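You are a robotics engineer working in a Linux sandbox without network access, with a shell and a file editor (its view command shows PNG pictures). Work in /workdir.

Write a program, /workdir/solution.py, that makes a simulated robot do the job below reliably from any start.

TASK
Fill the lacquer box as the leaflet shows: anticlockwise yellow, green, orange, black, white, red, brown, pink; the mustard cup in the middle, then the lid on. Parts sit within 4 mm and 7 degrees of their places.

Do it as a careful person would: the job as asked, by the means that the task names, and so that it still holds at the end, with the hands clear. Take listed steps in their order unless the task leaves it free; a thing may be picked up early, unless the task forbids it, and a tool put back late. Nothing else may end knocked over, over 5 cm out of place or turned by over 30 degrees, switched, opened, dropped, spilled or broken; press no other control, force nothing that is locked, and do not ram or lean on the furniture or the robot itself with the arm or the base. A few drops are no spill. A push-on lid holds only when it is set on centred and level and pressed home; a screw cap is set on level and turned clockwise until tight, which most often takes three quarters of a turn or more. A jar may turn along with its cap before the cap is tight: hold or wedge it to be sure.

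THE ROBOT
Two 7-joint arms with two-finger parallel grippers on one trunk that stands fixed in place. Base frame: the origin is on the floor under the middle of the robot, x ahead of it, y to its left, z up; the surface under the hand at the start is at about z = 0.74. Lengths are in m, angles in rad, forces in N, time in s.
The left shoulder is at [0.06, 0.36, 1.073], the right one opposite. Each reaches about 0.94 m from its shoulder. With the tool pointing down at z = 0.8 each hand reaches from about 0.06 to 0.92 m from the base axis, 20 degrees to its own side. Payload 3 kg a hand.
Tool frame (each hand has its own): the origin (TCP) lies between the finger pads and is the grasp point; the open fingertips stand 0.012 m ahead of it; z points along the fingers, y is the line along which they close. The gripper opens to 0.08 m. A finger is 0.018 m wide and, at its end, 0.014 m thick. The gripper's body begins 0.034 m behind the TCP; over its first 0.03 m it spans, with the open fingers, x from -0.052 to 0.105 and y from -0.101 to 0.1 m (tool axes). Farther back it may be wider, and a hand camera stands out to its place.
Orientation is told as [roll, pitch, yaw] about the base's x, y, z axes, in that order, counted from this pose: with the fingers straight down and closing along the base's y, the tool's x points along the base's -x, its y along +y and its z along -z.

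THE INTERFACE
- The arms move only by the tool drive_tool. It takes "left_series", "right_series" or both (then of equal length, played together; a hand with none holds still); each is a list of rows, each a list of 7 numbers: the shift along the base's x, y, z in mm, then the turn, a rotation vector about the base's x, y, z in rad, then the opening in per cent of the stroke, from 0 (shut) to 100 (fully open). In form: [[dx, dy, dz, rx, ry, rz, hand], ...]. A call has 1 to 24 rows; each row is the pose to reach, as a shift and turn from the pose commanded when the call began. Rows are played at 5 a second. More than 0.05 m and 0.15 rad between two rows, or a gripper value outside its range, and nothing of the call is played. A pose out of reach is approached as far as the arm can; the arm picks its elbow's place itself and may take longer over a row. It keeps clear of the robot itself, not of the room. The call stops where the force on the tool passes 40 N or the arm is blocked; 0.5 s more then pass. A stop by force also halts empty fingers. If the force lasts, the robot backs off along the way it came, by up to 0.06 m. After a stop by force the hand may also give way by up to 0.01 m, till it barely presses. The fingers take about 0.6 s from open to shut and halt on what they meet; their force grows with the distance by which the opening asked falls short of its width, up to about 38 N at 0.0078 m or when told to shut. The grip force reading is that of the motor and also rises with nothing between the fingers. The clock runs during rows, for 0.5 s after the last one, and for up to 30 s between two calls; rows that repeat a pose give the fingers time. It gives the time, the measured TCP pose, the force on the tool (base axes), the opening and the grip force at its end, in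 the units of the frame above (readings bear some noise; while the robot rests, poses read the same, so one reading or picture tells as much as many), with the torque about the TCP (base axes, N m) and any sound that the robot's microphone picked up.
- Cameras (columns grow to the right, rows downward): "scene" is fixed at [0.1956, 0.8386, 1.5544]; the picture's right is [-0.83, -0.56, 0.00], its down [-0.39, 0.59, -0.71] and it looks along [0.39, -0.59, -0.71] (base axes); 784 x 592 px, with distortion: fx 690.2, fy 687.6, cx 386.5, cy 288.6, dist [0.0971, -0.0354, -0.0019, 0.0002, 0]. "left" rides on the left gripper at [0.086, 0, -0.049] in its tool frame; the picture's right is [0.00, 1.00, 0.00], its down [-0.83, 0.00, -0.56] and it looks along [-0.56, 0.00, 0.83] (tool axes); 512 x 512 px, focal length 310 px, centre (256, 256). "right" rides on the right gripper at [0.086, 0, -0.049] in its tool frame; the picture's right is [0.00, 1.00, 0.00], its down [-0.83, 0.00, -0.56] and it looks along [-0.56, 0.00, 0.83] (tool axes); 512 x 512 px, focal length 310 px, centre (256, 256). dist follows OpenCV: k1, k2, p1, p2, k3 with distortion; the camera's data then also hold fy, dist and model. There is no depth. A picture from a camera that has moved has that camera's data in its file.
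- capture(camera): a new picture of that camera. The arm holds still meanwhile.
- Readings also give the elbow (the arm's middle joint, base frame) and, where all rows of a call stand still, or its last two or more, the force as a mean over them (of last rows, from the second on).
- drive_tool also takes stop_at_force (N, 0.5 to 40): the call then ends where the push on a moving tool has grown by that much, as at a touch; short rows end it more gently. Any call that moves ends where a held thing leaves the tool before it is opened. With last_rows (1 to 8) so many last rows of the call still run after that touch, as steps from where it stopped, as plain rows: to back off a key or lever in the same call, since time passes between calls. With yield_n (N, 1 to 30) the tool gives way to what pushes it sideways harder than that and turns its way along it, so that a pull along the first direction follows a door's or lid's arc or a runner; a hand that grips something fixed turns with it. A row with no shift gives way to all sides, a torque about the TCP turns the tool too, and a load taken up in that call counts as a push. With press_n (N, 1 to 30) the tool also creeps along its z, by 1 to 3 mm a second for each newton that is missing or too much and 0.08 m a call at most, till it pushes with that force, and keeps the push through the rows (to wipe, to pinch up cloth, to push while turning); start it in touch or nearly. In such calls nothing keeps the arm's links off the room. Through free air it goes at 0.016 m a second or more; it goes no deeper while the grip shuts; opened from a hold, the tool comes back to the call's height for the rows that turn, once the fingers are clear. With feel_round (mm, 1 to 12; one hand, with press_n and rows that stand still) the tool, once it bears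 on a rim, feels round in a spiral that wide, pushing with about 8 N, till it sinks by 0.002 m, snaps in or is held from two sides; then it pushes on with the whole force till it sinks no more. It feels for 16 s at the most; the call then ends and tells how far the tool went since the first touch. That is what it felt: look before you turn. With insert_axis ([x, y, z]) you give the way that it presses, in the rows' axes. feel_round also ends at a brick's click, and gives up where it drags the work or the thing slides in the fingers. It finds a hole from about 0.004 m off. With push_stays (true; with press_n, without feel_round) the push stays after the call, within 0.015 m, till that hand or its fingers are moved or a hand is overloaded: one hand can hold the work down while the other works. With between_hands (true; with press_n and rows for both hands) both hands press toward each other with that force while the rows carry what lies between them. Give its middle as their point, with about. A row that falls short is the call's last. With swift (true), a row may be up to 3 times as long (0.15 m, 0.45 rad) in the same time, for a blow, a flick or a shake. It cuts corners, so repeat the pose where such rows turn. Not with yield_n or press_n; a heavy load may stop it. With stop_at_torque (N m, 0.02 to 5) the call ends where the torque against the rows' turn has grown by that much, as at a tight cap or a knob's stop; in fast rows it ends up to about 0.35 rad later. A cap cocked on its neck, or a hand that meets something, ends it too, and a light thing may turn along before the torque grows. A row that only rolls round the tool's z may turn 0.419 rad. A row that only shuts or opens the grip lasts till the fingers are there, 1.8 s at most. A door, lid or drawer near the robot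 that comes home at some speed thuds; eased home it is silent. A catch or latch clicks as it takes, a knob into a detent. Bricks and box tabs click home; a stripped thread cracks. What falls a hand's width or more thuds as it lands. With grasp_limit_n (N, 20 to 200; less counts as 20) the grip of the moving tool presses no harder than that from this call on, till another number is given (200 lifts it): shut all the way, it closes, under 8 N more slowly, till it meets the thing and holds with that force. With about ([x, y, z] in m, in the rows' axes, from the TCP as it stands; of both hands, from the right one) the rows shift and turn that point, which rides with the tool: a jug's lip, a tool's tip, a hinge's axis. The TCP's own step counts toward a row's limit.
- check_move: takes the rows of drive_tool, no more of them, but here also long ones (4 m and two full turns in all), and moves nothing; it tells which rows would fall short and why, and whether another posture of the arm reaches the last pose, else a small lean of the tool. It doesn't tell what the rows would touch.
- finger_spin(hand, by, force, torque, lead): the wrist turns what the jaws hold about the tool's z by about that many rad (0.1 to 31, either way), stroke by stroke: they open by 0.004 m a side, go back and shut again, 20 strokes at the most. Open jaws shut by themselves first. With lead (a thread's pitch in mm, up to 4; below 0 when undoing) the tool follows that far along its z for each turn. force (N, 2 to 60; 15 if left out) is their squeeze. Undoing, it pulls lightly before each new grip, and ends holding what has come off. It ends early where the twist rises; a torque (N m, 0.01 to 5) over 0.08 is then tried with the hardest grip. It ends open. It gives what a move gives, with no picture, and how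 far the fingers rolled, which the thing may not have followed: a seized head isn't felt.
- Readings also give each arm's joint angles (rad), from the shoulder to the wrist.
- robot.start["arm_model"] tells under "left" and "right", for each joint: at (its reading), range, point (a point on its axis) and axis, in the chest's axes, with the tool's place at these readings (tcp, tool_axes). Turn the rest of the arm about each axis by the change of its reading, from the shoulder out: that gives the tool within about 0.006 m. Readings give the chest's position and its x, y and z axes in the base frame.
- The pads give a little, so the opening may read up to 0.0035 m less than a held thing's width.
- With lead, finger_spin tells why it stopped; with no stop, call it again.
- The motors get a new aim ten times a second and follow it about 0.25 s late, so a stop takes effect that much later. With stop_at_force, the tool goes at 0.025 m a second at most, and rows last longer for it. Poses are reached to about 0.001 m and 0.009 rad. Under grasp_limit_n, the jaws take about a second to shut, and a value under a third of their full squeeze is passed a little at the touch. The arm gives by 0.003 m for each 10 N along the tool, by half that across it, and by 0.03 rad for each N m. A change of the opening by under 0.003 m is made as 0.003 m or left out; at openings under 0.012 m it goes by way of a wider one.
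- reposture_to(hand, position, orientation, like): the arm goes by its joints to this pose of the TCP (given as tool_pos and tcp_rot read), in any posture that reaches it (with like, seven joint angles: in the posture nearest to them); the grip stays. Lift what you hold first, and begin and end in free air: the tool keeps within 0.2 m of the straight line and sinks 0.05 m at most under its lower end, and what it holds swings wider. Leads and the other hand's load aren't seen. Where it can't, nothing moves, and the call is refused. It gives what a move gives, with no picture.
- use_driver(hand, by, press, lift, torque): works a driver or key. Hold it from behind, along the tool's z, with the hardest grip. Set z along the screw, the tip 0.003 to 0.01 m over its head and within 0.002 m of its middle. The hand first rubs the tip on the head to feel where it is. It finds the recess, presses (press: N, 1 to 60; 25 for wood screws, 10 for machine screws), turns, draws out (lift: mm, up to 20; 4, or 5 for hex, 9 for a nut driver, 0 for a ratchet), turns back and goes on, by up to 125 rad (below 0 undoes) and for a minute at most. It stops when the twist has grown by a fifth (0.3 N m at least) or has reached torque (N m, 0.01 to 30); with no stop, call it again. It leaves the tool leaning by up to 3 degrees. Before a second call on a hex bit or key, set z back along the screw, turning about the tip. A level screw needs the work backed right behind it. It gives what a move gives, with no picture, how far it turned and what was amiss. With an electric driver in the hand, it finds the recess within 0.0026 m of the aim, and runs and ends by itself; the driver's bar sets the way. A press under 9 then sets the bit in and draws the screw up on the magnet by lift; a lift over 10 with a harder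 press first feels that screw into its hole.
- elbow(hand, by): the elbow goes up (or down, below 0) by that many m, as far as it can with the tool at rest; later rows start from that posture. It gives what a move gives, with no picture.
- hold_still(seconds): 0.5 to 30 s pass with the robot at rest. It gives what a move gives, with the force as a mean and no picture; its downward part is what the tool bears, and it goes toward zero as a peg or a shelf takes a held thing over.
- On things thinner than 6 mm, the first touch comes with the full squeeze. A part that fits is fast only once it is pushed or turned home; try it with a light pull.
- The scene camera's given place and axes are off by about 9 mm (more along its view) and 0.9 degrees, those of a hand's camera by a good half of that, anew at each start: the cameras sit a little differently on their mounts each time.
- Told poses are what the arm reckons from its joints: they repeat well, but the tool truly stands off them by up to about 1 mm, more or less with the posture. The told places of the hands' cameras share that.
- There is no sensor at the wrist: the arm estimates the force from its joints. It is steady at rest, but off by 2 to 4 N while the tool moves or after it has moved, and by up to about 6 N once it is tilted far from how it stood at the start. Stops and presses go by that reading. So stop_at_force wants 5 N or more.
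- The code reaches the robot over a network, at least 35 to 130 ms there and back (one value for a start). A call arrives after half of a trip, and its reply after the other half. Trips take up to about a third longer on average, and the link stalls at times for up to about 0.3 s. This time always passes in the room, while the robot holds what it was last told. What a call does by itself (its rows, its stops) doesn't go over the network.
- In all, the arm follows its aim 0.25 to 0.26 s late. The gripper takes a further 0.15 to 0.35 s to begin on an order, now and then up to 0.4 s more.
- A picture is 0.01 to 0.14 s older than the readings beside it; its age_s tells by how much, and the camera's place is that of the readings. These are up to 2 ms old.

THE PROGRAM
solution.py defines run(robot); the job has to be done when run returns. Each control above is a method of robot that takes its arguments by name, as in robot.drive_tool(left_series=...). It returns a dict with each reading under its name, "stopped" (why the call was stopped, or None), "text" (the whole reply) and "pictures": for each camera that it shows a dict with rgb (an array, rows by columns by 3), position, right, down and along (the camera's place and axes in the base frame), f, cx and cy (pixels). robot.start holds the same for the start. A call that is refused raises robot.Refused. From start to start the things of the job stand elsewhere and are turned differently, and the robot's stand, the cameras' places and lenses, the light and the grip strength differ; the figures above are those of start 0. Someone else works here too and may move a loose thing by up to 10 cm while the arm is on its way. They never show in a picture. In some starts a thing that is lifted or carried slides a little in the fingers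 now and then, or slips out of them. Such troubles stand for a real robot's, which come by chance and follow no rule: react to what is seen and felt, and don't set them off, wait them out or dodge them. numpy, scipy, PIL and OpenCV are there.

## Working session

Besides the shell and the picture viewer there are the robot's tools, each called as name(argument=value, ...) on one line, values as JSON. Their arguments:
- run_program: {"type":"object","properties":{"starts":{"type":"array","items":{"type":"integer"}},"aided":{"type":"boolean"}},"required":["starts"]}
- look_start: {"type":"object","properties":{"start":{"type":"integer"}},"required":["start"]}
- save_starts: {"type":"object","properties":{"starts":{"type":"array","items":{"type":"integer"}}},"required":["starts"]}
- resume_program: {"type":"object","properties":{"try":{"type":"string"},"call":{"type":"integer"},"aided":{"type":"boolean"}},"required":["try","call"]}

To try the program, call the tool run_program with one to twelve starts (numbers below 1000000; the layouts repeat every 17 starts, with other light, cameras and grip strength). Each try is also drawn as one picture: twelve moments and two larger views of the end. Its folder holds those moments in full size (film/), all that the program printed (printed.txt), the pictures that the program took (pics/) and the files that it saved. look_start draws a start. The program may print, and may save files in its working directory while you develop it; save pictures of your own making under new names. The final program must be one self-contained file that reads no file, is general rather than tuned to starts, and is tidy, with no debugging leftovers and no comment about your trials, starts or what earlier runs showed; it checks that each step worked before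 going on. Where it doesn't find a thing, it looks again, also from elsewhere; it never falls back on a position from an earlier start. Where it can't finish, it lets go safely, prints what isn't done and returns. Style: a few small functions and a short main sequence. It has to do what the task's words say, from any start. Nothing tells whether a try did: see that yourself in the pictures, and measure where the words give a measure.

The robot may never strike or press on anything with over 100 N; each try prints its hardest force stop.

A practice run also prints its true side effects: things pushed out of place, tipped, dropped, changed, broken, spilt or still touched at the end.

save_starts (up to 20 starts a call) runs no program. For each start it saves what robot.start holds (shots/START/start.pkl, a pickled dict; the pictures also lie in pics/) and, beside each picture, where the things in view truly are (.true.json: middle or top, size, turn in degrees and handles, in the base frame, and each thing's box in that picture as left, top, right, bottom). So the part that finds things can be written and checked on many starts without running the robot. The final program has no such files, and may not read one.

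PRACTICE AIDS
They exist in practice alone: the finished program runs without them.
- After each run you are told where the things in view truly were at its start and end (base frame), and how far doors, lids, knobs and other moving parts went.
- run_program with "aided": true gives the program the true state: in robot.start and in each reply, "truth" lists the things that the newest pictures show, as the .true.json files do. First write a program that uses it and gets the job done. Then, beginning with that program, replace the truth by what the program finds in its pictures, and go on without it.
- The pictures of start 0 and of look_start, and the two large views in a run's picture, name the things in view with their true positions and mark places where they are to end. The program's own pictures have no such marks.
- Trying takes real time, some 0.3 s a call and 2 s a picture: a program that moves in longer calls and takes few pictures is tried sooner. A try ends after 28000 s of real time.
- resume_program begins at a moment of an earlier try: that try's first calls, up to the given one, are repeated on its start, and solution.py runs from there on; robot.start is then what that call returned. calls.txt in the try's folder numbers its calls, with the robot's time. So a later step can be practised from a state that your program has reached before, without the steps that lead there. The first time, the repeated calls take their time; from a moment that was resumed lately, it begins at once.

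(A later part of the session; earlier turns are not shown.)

```bash
cd /workdir && cat src/e_job.py dev/tail.py dev/build.sh
```

```text
# ---------------------------------------------------------------- the job

Plan = namedtuple("Plan", "name arm grip spot")  # spot: where it is set aside; None to set it in its place
CRUISE = 0.875


class Job:
    def __init__(self, robot):
        self.left, self.right = Arm(robot, "left"), Arm(robot, "right")
        self.scene, self.done, self.failed = Scene(), set(), []
        self.load = None

    # ---- moving about

    def travel(self, arm, goal, height=CRUISE):
        """Up, across and down to the goal, round the leaflet, with the other arm out of the way."""
        other = self.right if arm is self.left else self.left
        if goal is not arm.rest and apart(other.tool, other.rest) > 0.02:
            self.travel(other, other.rest)
        start, end = (raised(pose, max(height - pose[2, 3], 0)) for pose in (arm.tool, goal))
        routes = [[start, end, goal]] + [[start, shift(-back) @ start, shift(-back) @ end, end, goal] for back in (0.08, 0.16)]
        for route in routes:
            if "leaflet" in self.scene.missing or all(
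                    LEAFLET.distance(apply(inv(self.scene.poses["leaflet"]) @ pose, hand_points(OPEN))).min() > 0.01
                    for pose in arm.path(route[:-1])[3:]):
                break
        return arm.move(*route)

    def look_at(self, arm, x, y, yaw=0.0, height=0.27):
        """A view from above with that spot in it."""
        for slant in np.arange(0.2, 0.9, 0.1):
            tool = hand_at(0, 0, 0, yaw, 0.596 - slant)
            ray = (tool @ CAMERA @ turn(x=0.14))[:3, 2]
            tool[:3, 3] = [x, y, BOARD] + ray * height / ray[2] - (tool @ CAMERA)[:3, 3]
            if arm.reaches(tool):
                break
        self.travel(arm, tool)
        return arm.view()

    # ---- finding things

    def prepare(self):
        """Calibrate the cameras, and find the box and the leaflet."""
        scene, left = self.scene, self.left
        for arm in left, self.right:
            arm.move(arm.rest)
        self.right.calibrate()
        self.right.move(self.right.rest)
        finger_views = left.calibrate()
        self.find(["box"])
        views = [self.look_at(left, *scene.poses["box"][:2, 3], yaw, 0.24) for yaw in (-2.0, 0.0)]
        mount, box, agree = mount_from_box(finger_views, views, left.mount, upright(scene.poses["box"], BOARD))
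        if agree > 0.6:
            left.mount, scene.poses["box"] = mount, box
        for back, side in (0.1, 0), (0.15, -0.1), (0.15, 0.1), (0.2, 0):
            self.travel(left, hand_at(box[0, 3] - back, box[1, 3] + side, 0.98, pitch=-0.6))
            scene.discover(left.view(), ["leaflet"])
            if "leaflet" not in scene.missing:
                return
        raise Trouble("the leaflet is not to be found")

    def find(self, names=SHAPES):
        """Look for the missing things: first where they last were, then all over the table."""
        scene = self.scene
        spots = [scene.poses[name][:2, 3] for name in names if name in scene.missing and name in scene.poses]
        spots += [(0.7, 0.2), (0.66, 0.47), (0.76, -0.06), (0.48, -0.03), (0.72, -0.22),
                  (0.45, 0.25), (0.85, 0.02), (0.55, -0.2), (0.62, 0.06), (0.5, 0.5), (0.85, -0.18)]
        for yaw, (x, y) in product((0.0, 0.8, -0.8), spots):
            if scene.missing.isdisjoint(names):
                return
            scene.discover(self.look_at(self.left if y > 0.1 else self.right, x, y, yaw), names)
        raise Trouble("not found: " + ", ".join(scene.missing.intersection(names)))

    def look_round(self, arm, name):
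        """Measure a thing and its loose neighbours anew. Tells whether it was seen and none has gone."""
        scene, view = self.scene, arm.view()
        play = {DISH: LOOSE, CUP: LOOSE * [1, 1, 1, 1, 1, 1e-3], LID: LOOSE * [1, 1, 1, 0.2, 0.2, 0.5]}
        seen = scene.refresh(view, name, play[SHAPES[name]])
        for other in STEPS[:-1]:
            if other != name and other not in self.done and apart(scene.poses[other], scene.poses[name]) < 0.13:
                scene.refresh(view, other)
        if not seen:
            scene.missing.add(name)
        return not scene.missing

    # ---- planning

    def room(self, arm, pose, tool, opening, *but):
        """The hand's clearance at a grip on a thing at `pose` and on the way there; 0 if out of reach."""
        tools = [pose @ shift(z=up) @ tool for up in (0, 0.012, 0.03, 0.07)]
        if not (arm.reaches(tools[0]) and arm.reaches(tools[-1])):
            return 0.0
        return min(self.scene.clearance(apply(tool, hand_points(opening)), *but) for tool in tools)

    def place_for(self, name, held):
        """The part's place, turned (if it is round or eight-sided) to suit the left hand."""
        place = seat(name, self.scene.poses["box"])
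        period = {DISH: 2 * np.pi, LID: np.pi / 4, CUP: 1e-3}[SHAPES[name]]
        yaw = heading(place @ inv(held) @ DOWN)
        return place @ turn(z=period * np.round(-yaw / period))

    def fits_in(self, name, held):
        opening = 0.062 if name != "lid" else 0.04
        return self.room(self.left, self.place_for(name, held), inv(held), opening, name) > 1 * MM

    def free_spot(self, name, arm, held):
        """A pose on the table before the box where this hand can leave a thing, and the left can take it."""
        scene, shape = self.scene, SHAPES[name]
        x, y, _ = scene.poses["box"][:3, 3]
        spots = [shift(x - back, side, TABLE) for back in (0.26, 0.31) for side in np.arange(-0.12, 0.4, 0.04)]
        spots = [spot for spot in spots if scene.clearance(apply(spot, [[0, 0, 0.04], [0, 0, 0.06]]) + [0, 0, 0], name) >= 0
                 and min(other.distance(apply(inv(pose) @ spot, [0, 0, 0.02])) for other, pose in scene.others(name)) > 0.085]
        square = [grip for grip in GRIPS[shape] if grip.cost == 0]
        for spot in sorted(spots, key=lambda spot: apart(spot, scene.poses[name]) + apart(spot, scene.poses["box"])):
            for yaw in sorted(np.arange(-180, 180, 30) * DEG, key=abs):
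                pose = spot @ turn(z=yaw - heading(inv(held) @ DOWN))
                if self.room(arm, pose, inv(held), 0.07, name) > 5 * MM and any(
                        self.room(self.left, pose, grip.tool, grip.opening, name) > 8 * MM and self.fits_in(name, grip.held)
                        for grip in square):
                    return pose
        return None

    def plan(self, name, aside=False, arms=None):
        """The best way to move a thing: straight to its place if the left hand can, else to a free spot."""
        pose, best, least = self.scene.poses[name], None, np.inf
        for grip, arm in product(GRIPS[SHAPES[name]], arms or (self.left, self.right)):
            if grip.cost >= least:
                break
            room = self.room(arm, pose, grip.tool, grip.opening) if name != "lid" else self.room(arm, pose, grip.tool, grip.opening, name)
            if room < 1.5 * MM:
                continue
            tool = pose @ grip.tool
            cost = grip.cost + 5 * max(1 - room / 0.007, 0) + 0.1 * norm(arm.coordinates(tool)[5] - arm.coordinates(arm.tool)[5])
            cost += 1.5 * sum(norm(inv(tool) @ old - np.eye(4)) < 0.1 for old in self.failed)
            direct = not aside and arm is self.left and grip.cost < 2.5 and cost < least and self.fits_in(name, grip.held)
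            cost += 0 if direct else 3
            if cost < least:
                spot = None if direct else self.free_spot(name, arm, grip.held)
                if direct or spot is not None:
                    best, least = Plan(name, arm, grip, spot), cost
        return best

    def next_move(self, name):
        """A plan for that thing, or for a neighbour that is in its way."""
        poses = self.scene.poses
        neighbours = sorted(set(STEPS[:-1]) - {name}, key=lambda other: apart(poses[other], poses[name]))
        for other in [name] + neighbours[:3]:
            plan = self.plan(other, aside=other != name)
            if plan:
                return plan
        raise Trouble(f"no way to take {name}")

    # ---- taking and setting down

    def held_pose(self, arm, name, held, view):
        """Measure how the thing sits in the fingers; None if it is not there."""
        if arm.gap < 0.01:
            return None
        found = fit(view, SHAPES[name], view.tool @ held, LOOSE * [1, 1, 1, 1, 1, 1e-3 if name == "cup" else 1], tries=16)
        return inv(view.tool) @ found.pose if found.agree > (0.5 if name == "lid" else 0.7) else None

    def take(self, plan):
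        """Close in on the thing, measuring it on the way, and grip it. Gives the plan that was carried out."""
        name, arm, poses = plan.name, plan.arm, self.scene.poses
        arm.opening = plan.grip.opening
        for _ in range(3):
            self.travel(arm, poses[name] @ shift(z=0.085) @ plan.grip.tool)
            if not self.look_round(arm, name):
                return None
            if self.room(arm, poses[name], plan.grip.tool, plan.grip.opening, *[name] * (name == "lid")) > 1.5 * MM:
                break
            plan = self.plan(name, plan.spot is not None, [arm])
            if not plan:
                return None
            arm.opening = plan.grip.opening
        arm.move(poses[name] @ shift(z=0.035) @ plan.grip.tool)
        if not self.look_round(arm, name):
            return None
        if not arm.feel(*(poses[name] @ shift(z=up) @ plan.grip.tool for up in (0.02, 0))):
            self.failed.append(poses[name] @ plan.grip.tool)
            return None
        arm.jaws(0)
        self.load = arm
        self.done.discard(name)
        return plan

    def carry(self, plan):
        """Bring the held thing over its goal and lower it there. Tells whether it came to rest as meant."""
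        name, arm, scene = plan.name, plan.arm, self.scene
        held = self.held_pose(arm, name, plan.grip.held, arm.view())
        if held is None:
            return False
        clear = BOARD + (0.075 if name == "lid" else 0.062)
        for _ in range(4):
            goal = self.place_for(name, held) if plan.spot is None else plan.spot
            over = upright(goal, clear) @ inv(held)
            self.travel(arm, over, over[2, 3])
            view = arm.view()
            held = self.held_pose(arm, name, held, view)
            if held is None:
                return False
            if plan.spot is None:
                if name != "lid":
                    scene.missing.add(name)
                    scene.refresh(view, "box", LEVEL * [0.2, 0.2, 0.5, 1, 1, 0.1], [(SHAPES[name], view.tool @ held)])
                goal = self.place_for(name, held)
            arm.feel(*(raised(goal, up) @ inv(held) for up in (clear - goal[2, 3] - 5 * MM, -1 * MM)))
            view = arm.view()
            held = self.held_pose(arm, name, held, view)
            if held is None:
                return False
            scene.poses[name] = view.tool @ held
            if abs(scene.poses[name][2, 3] - goal[2, 3]) < 4 * MM:
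                return True
        return False

    def let_go(self, arm, name):
        arm.jaws(min(arm.gap + 0.01, OPEN) if arm.gap > 0.01 else 0.06)
        self.load = None
        arm.move(raised(arm.tool, 0.03), raised(arm.tool, 0.085))
        self.scene.missing.discard(name)
        if not self.scene.refresh(arm.view(), name):
            self.scene.missing.add(name)

    def put_in_place(self, name):
        for _ in range(10):
            self.find()
            if self.scene.seated(name):
                self.done.add(name)
                return
            plan = self.take(self.next_move(name))
            if plan:
                self.carry(plan)
                self.let_go(plan.arm, plan.name)
        raise Trouble(f"{name} would not go into its place")


def run(robot):
    job = Job(robot)
    try:
        job.prepare()
        for name in STEPS:
            job.put_in_place(name)
    except Trouble as trouble:
        print(trouble)
    for arm in job.left, job.right:
        job.travel(arm, arm.rest)


# ======================= DEV LOGGING (not in the final file)
import pickle as _pk, time as _time, traceback as _tb
_NAMES={'egg yolk dish':'yellow','cucumber dish':'green','carrot dish':'orange','mushroom dish':'black','radish dish':'white','red pepper dish':'red','beef dish':'brown','shrimp dish':'pink','mustard cup':'cup','lacquer lid':'lid','lacquer box':'box','platter leaflet':'leaflet'}
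_S=dict(n=0,truth={},t=0,views=[],ev=[]); _f=None
def _log(*a):
    print(f"[{_S['n']} {_S['t']:.0f}s]",*a,file=_f,flush=True)
def _event(s): _S['ev'].append(s); _log('EVENT',s)
def _p(T): return f"({T[0,3]*1e3:.1f},{T[1,3]*1e3:.1f},{T[2,3]*1e3:.1f} y{heading(T)/DEG:.1f} t{tilt(T)/DEG:.1f})"
def _err(name,T):
    t=_S['truth'].get(name)
    if not t or name=='leaflet': return ''
    e=(apply(T,[0,0,t['size'][2]/2])-t['centre'])*1e3; per={DISH:360,CUP:1e-3}.get(SHAPES[name],45)
    return f"err({e[0]:.1f},{e[1]:.1f},{e[2]:.1f} y{wrap(heading(T)/DEG-t['yaw'],per):.1f} t{t.get('tilt') or 0})"
class _Proxy:
    def __init__(s,r): s.r=r; s.start=r.start; s.Refused=r.Refused
    def __getattr__(s,k):
        def call(**kw):
            r=getattr(s.r,k)(**kw); _S['n']+=1; _S['t']=r.get('time',_S['t'])
            if k=='capture':
                _S['truth']={_NAMES[t['name']]:t for t in r.get('truth') or [] if t['name'] in _NAMES}; _S['pic']=r['pictures'][kw['camera']]
            else:
                side='left' if 'left_series' in kw else 'right'
                if r['stopped'] or 'short' in r['text'] or 'sound' in r['text'] or 'heard' in r['text']: _log('  call',side,'stopped:',r['stopped'],'|',[l for l in r['text'].split('\n') if not l.startswith(('left_','right_','chest','time'))],'F',r[side+'_contact_force'])
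                _S['last']=r
            return r
        return call
def _wrap(cls,name,after):
    old=getattr(cls,name)
    def new(s,*a,**k):
        r=old(s,*a,**k); after(s,r,*a,**k); return r
    setattr(cls,name,new)
def _view(s,v):
    v.no=len(_S['views']); _S['views'].append(dict(pic={**_S['pic'],'rgb':cv2.imencode('.png',_S['pic']['rgb'])[1]},mount=s.mount,gap=s.gap,side=s.side,truth=_S['truth'],fits=[],call=_S['n']))
_wrap(Arm,'view',_view)
_oldfit=fit
def fit(view,shape,guess,play,others=(),**k):
    r=_oldfit(view,shape,guess,play,others,**k); _S['fit']=r
    key=lambda sh:[n for n in SHAPES if SHAPES[n] is sh][0]
    _S['views'][view.no]['fits'].append((key(shape),guess,np.array(play),[(key(a),b) for a,b in others],tuple(r))); return r
def _q(): return f"q{_S['fit'].agree:.2f} v{_S['fit'].shown:.2f}"
_wrap(Scene,'refresh',lambda s,r,view,name,*a,**k:_log(f'  v{view.no} refresh',name,r,_q(),_p(_S['fit'].pose),_err(name,_S['fit'].pose),'MISSING' if name in s.missing else ''))
_olddisc=Scene.discover
def _disc(s,view,names):
    m=set(s.missing); _olddisc(s,view,names); _log(f' v{view.no} discover',*[f"{n}{_p(s.poses[n])}{_err(n,s.poses[n])}" for n in m-s.missing],'left:',sorted(s.missing&set(names)))
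Scene.discover=_disc
def _held(s,r,arm,name,held,view):
    if r is None: _event(f'v{view.no} not held {name} gap {arm.gap} {_q()}')
    else: _log(f'  v{view.no} held',name,_q(),'gap',arm.gap,'change',_p(inv(held)@r),'at',_p(view.tool@r),_err(name,view.tool@r))
_wrap(Job,'held_pose',_held)
_wrap(Job,'plan',lambda s,r,name,*a,**k:_log('PLAN',name,r and f"{r.arm.side} cost {r.grip.cost:.1f} grip {_p(r.grip.tool@DOWN)} open {r.grip.opening} spot {r.spot is not None and _p(r.spot)}"))
_wrap(Job,'take',lambda s,r,p:r or _event('take failed '+p.name))
_wrap(Job,'carry',lambda s,r,p:r or _event('carry failed '+p.name))
_wrap(Job,'put_in_place',lambda s,r,n:_log('DONE',n,_p(inv(seat(n,s.scene.poses['box']))@s.scene.poses[n])))
_wrap(Arm,'move',lambda s,r,*w,**k:(r and not k) or _log('  move',s.side,r,k,'off',_p(inv(w[-1]@DOWN)@s.tool@DOWN),'F',_S['last'][s.side+'_contact_force']))
for _n in ('mount_from_fingers','mount_from_box'):
    def _mk(old,n):
        def new(*a):
            r=old(*a); D=inv(CAMERA)@r[0]; _log(n,(D[:3,3]*1e3).round(1),(rotvec(D)/DEG).round(2),round(r[-1],2),*([_p(r[1]),_err('box',r[1])] if len(r)>2 else [])); return r
        return new
    globals()[_n]=_mk(globals()[_n],_n)
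_run=run
def run(robot):
    global _f
    _f=open('log.txt','w'); t=_time.process_time()
    try: _run(_Proxy(robot))
    except Exception: _log(_tb.format_exc()); print('CRASH',_tb.format_exc()[-300:])
    _pk.dump(_S['views'],open('views.pkl','wb')); print('cpu',round(_time.process_time()-t),'events:',_S['ev'][:6])
cd /workdir; if [ "$1" = final ]; then cat src/*.py > solution.py; else cat src/*.py dev/tail.py $1 > solution.py; fi; python3 -c "import solution" && wc -l solution.py
```

```bash
cd /workdir; cat dev/lib.py dev/show.py dev/bench.py dev/t6.py; cat layouts.txt | head -60
```

```text
import pickle,glob,time,os,sys
exec(''.join(open(f).read() for f in sorted(glob.glob('/workdir/src/*.py'))))
NAMES={'egg yolk dish':'yellow','cucumber dish':'green','carrot dish':'orange','mushroom dish':'black','radish dish':'white','red pepper dish':'red','beef dish':'brown','shrimp dish':'pink','mustard cup':'cup','lacquer lid':'lid','lacquer box':'box','platter leaflet':'leaflet'}
def tpose(t):
    c=t['centre']; return shift(c[0],c[1],c[2]-t['size'][2]/2)@turn(z=t['yaw']*DEG)
def loadlog(d):
    L=pickle.load(open(d+'/log.pkl','rb')); M={}
    cf=d+'/cal.pkl'
    if os.path.exists(cf): M=pickle.load(open(cf,'rb'))
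    else:
        for s in ('left','right'):
            vs=[View(e['pic'],CAMERA,e['gap']) for e in L if e['side']==s and e['tag']=='cal'][-2:]
            t=time.time(); M[s],q=mount_from_fingers(vs); D=inv(CAMERA)@M[s]; print(d,s,(D[:3,3]*1e3).round(1),(rotvec(D)/DEG).round(2),round(q,2),round(time.time()-t,1))
        pickle.dump(M,open(cf,'wb'))
    T={}
    for e in L:
        e['view']=View(e['pic'],M[e['side']],e['gap']); e['view'].rgb=e['pic']['rgb']
        for t in e['truth'] or []:
            if t['name'] in NAMES: T[NAMES[t['name']]]=t
    return L,T
def draw(view,things,sc=1.5,mask=False):
    im=cv2.resize((view.image**2*255).astype(np.uint8)[...,::-1],None,fx=sc,fy=sc,interpolation=cv2.INTER_CUBIC)
    if mask:
        cs,_=cv2.findContours(cv2.resize(view.free,None,fx=sc,fy=sc),cv2.RETR_LIST,cv2.CHAIN_APPROX_NONE); cv2.drawContours(im,cs,-1,(255,0,255),1)
    for sh,T in things:
        seg,_=sh.edges((inv(T)@view.camera)[:3,3]); P,_=along(seg,sh.distances.max()/8)
        for q in view.pixels(T,P):
            if np.abs(q).max()<2000: cv2.circle(im,tuple(np.round(((q+.5)*sc-.5)*16).astype(int).tolist()),14,(255,255,0),-1,cv2.LINE_AA,4)
    return im[::-1,::-1].copy()
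def sheet(ims,cols,out='/workdir/pics/a.png'):
    ims=list(ims)
    while len(ims)%cols: ims.append(ims[0]*0)
    cv2.imwrite(out,np.vstack([np.hstack(ims[i:i+cols]) for i in range(0,len(ims),cols)]))
def views(run):
    if not os.path.isdir(run): run=sorted(glob.glob(f'/workdir/runs/*_start{run}'))[-1]
    return pickle.load(open(run+'/views.pkl','rb'))
def getview(e):
    p=dict(e['pic']); p['rgb']=cv2.imdecode(p['rgb'],1); return View(p,e['mount'],e['gap'])
exec(open('dev/lib.py').read())
# show.py run scale cols v[:fitidx|:t] ...
Vs=views(sys.argv[1]); sc=float(sys.argv[2]); ims=[]
for a in sys.argv[4:]:
    k,*j=a.split(':'); e=Vs[int(k)]; v=getview(e)
    if j==['t']: th=[(SHAPES[n],tpose(t)) for n,t in e['truth'].items() if n!='leaflet']
    elif j==['n']: th=[]
    else: th=[(SHAPES[f[0]],f[4][0]) for f in ([e['fits'][int(j[0])]] if j else e['fits'])]
    im=draw(v,th,sc); cv2.putText(im,a,(4,16),0,.6,(255,0,255),2); ims.append(im)
sheet(ims,int(sys.argv[3]))
exec(open('dev/lib.py').read())
np.set_printoptions(precision=2,suppress=True,linewidth=170)
def cases(runs,kinds):
    for run in runs:
        for k,e in enumerate(views(run)):
            T={n:tpose(t) for n,t in e['truth'].items() if n!='leaflet'}; v=None
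            for n,t in e['truth'].items():
                if SHAPES[n] not in kinds or (t.get('tilt') or 0)>1: continue
                v=v or getview(e)
                if apart(T[n],v.tool)>(.09 if SHAPES[n] in (DISH,CUP) else .12): continue
                oth=[(SHAPES[m],p) for m,p in T.items() if m!=n and not (n=='lid' and m=='box')]
                if outline(v,SHAPES[n],T[n],None,oth)[1]>(.5 if SHAPES[n] in (DISH,CUP) else .1): yield run,k,n,v,T[n],oth,e['gap']
def bench(C,sig,play,**kw):
    rng=np.random.default_rng(1); R=[]; t=time.time()
    for run,k,n,v,T,oth,gap in C:
        sh=SHAPES[n]; g=T@nudge(rng.normal(0,1,6)*sig,sh.height); f=fit(v,sh,g,play,oth,**kw); D=inv(T)@f.pose
        e=apply(D,[0,0,sh.height/2])-[0,0,sh.height/2]
        R.append((norm(e[:2])*1e3,e[2]*1e3,tilt(D)/DEG,abs(heading(D))/DEG*(sh is not CUP),f.agree,f.shown,run[-8:],k,n,gap))
    A=np.array([r[:6] for r in R]); bad=(A[:,0]>2.2)|(abs(A[:,1])>3)|(A[:,2]>3)|(A[:,3]>2)
    print(f'n {len(A)} bad {bad.sum()} t {(time.time()-t)/len(A):.2f} | xy',np.percentile(A[:,0],[50,90]),'z',np.percentile(A[:,1],[10,50,90]),'tilt',np.percentile(A[:,2],[50,90]),'q good',np.percentile(A[~bad,4],[0,2,10,50]))
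    return [r for r,b in zip(R,bad) if b],sorted([r for r,b in zip(R,bad) if not b],key=lambda r:r[4])
def pr(R): 
    for r in R: print('   ',np.array(r[:6]),*r[6:])
def viewbad(C,sig,play,n=8,only=None):
    rng=np.random.default_rng(1); ims=[]
    for run,k,nm,v,T,oth,gap in C:
        sh=SHAPES[nm]; g=T@nudge(rng.normal(0,1,6)*sig,sh.height)
        if only and k not in only: continue
        f=fit(v,sh,g,play,oth); D=inv(T)@f.pose; e=apply(D,[0,0,sh.height/2])-[0,0,sh.height/2]
        if (norm(e[:2])>.0022 or abs(e[2])>.003 or tilt(D)>3*DEG) and len(ims)<n:
            c=v.pixels(f.pose,[0,0,sh.height*.6]); r=min(max(np.abs(v.pixels(f.pose,sh.ring(0,sh.height)[:,0])-c).max()*1.15,40),220); sc=250/r
            im=draw(v,[(sh,f.pose)],sc); im=cv2.getRectSubPix(im,(500,500),tuple(map(float,(511.5-c)*sc))); cv2.putText(im,f'{run[-6:]} {k} {nm} q{f.agree:.2f}',(4,16),0,.6,(255,0,255),2); ims.append(im)
    sheet(ims,4)
exec(open('dev/bench.py').read())
C=list(cases(['runs/006_start0'],(DISH,CUP)))
for setting in sys.argv[1:]:
    old=dict(globals()); exec(setting); print(setting)
    for sig,play in ((np.array([1e-3]*3+[.01]*3),LOOSE),(np.array([3e-3]*3+[.05]*3),LOOSE)):
        b,g=bench(C,sig,play)
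        if 'show' in setting: pr(b[:8]); print('  low'); pr(g[:3])
    for k in 'EDGE LAM SIDE SAT STOP MARG TRUST WID BIAS SC'.split(): globals()[k]=old[k]
== start 0 L [0.6056, 0.2666, 1.0336] R [0.6489, -0.1878, 1.0886] scene [0.1956 0.8386 1.5544] (592, 784, 3) 690 309.8 [0.0001, 0.0002, 1.0731]
   egg yolk dish        [0.674, 0.019, 0.764] [0.077, 0.055, 0.03] -174.0  
   cucumber dish        [0.771, -0.118, 0.764] [0.077, 0.055, 0.03] 21.0  
   carrot dish          [0.522, 0.011, 0.764] [0.077, 0.055, 0.03] -14.0  
   mushroom dish        [0.772, 0.09, 0.764] [0.077, 0.055, 0.03] 0.0  
   radish dish          [0.538, 0.09, 0.764] [0.077, 0.055, 0.03] 0.0  
   red pepper dish      [0.636, -0.156, 0.762] [0.077, 0.055, 0.03] 70.0 11 
   beef dish            [0.538, -0.084, 0.764] [0.077, 0.055, 0.03] 0.0  
   shrimp dish          [0.772, 0.003, 0.764] [0.077, 0.055, 0.03] 0.0  
   mustard cup          [0.655, 0.09, 0.772] [0.054, 0.054, 0.046] -90.0  
   lacquer lid          [0.617, 0.54, 0.788] [0.224, 0.224, 0.078] -74.0  
   lacquer box          [0.655, 0.275, 0.761] [0.224, 0.224, 0.024] -90.0  
   beige platter board  [0.655, 0.265, 0.744] [0.82, 0.34, 0.009] -90.0  
   platter leaflet      [0.932, 0.241, 0.873] [0.42, 0.193, 0.265] -89.0  
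== start 1 L [0.6654, 0.1799, 0.9954] R [0.5622, -0.3423, 1.0716] scene [0.307  0.9061 1.4114] (592, 784, 3) 696 309.8 [-0.0002, -0.0, 1.073]
   egg yolk dish        [0.708, -0.134, 0.764] [0.077, 0.055, 0.03] -23.0  
   cucumber dish        [0.856, -0.203, 0.764] [0.077, 0.055, 0.03] -115.0  
   carrot dish          [0.551, -0.086, 0.764] [0.077, 0.055, 0.03] -132.0  
   mushroom dish        [0.822, -0.01, 0.764] [0.077, 0.055, 0.03] 0.0  
   radish dish          [0.48, 0.004, 0.755] [0.077, 0.055, 0.03] 0.0  
   red pepper dish      [0.721, -0.242, 0.764] [0.077, 0.055, 0.03] -154.0  
   beef dish            [0.588, -0.184, 0.764] [0.077, 0.055, 0.03] 0.0  
   shrimp dish          [0.822, -0.097, 0.764] [0.077, 0.055, 0.03] 0.0  
   mustard cup          [0.675, -0.002, 0.772] [0.054, 0.054, 0.046] -112.0  
   lacquer lid          [0.669, 0.453, 0.788] [0.224, 0.224, 0.078] -85.0  
   lacquer box          [0.705, 0.175, 0.761] [0.224, 0.224, 0.024] -90.0  
   beige platter board  [0.705, 0.165, 0.744] [0.82, 0.34, 0.009] -90.0  
   platter leaflet      [0.982, 0.164, 0.873] [0.42, 0.193, 0.265] -90.0  
== start 2 L [0.6211, 0.2906, 1.0522] R [0.586, -0.2265, 1.0058] scene [0.3846 0.2841 1.8768] (592, 784, 3) 692 309.8 [0.0001, 0.0002, 1.0729]
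   egg yolk dish        [0.705, 0.003, 0.764] [0.077, 0.055, 0.03] 0.0  
   cucumber dish        [0.854, -0.121, 0.764] [0.077, 0.055, 0.03] -147.0  
   carrot dish          [0.424, -0.012, 0.755] [0.077, 0.055, 0.03] 79.0  
   mushroom dish        [0.805, 0.083, 0.764] [0.077, 0.055, 0.03] -10.0  
   radish dish          [0.509, 0.105, 0.755] [0.077, 0.055, 0.03] -157.0  
   red pepper dish      [0.717, -0.114, 0.764] [0.077, 0.055, 0.03] -45.0  
   beef dish            [0.588, -0.084, 0.764] [0.077, 0.055, 0.03] 0.0  
   shrimp dish          [0.851, -0.012, 0.764] [0.077, 0.055, 0.03] 107.0  
   mustard cup          [0.705, 0.09, 0.772] [0.054, 0.054, 0.046] -90.0  
   lacquer lid          [0.685, 0.525, 0.788] [0.224, 0.224, 0.078] -84.0  
   lacquer box          [0.705, 0.275, 0.761] [0.224, 0.224, 0.024] -90.0  
   beige platter board  [0.705, 0.265, 0.744] [0.82, 0.34, 0.009] -90.0  
   platter leaflet      [0.978, 0.265, 0.873] [0.42, 0.193, 0.265] -90.0  
== start 3 L [0.5789, 0.262, 1.0745] R [0.4953, -0.2156, 1.0076] scene [0.2007 0.2678 2.2219] (592, 784, 3) 798 309.8 [0.0001, -0.0001, 1.073]
   egg yolk dish        [0.655, -0.047, 0.764] [0.077, 0.055, 0.03] 0.0  
   cucumber dish        [0.838, -0.207, 0.76] [0.077, 0.055, 0.03] -70.0 14 
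   carrot dish          [0.542, -0.029, 0.764] [0.077, 0.055, 0.03] -33.0  
   mushroom dish        [0.772, 0.04, 0.764] [0.077, 0.055, 0.03] 0.0  
   radish dish          [0.501, 0.064, 0.764] [0.077, 0.055, 0.03] 7.0  
   red pepper dish      [0.744, -0.183, 0.764] [0.077, 0.055, 0.03] 106.0  
   beef dish            [0.375, -0.014, 0.755] [0.077, 0.055, 0.03] -88.0  
   shrimp dish          [0.801, -0.051, 0.764] [0.077, 0.055, 0.03] 165.0  
   mustard cup          [0.658, 0.056, 0.772] [0.054, 0.054, 0.046] -63.0  
   lacquer lid          [0.61, 0.49, 0.788] [0.224, 0.224, 0.078] 0.0  
   lacquer box          [0.655, 0.225, 0.761] [0.224, 0.224, 0.024] -90.0  
   beige platter board  [0.655, 0.215, 0.744] [0.82, 0.34, 0.009] -90.0  
   platter leaflet      [0.928, 0.215, 0.873] [0.42, 0.193, 0.265] -90.0  
== start 4 L [0.6047, 0.3508, 1.0057] R [0.5077, -0.1176, 1.0207] scene [ 0.4436 -0.5475  1.4308] (592, 784, 3) 680 309.8 [0.0, 0.0, 1.073]
   egg yolk dish        [0.754, -0.058, 0.764] [0.077, 0.055, 0.03] -33.0  
   cucumber dish        [0.86, -0.156, 0.761] [0.077, 0.055, 0.03] 180.0 17 
   carrot dish          [0.598, -0.098, 0.764] [0.077, 0.055, 0.03] -115.0  
```

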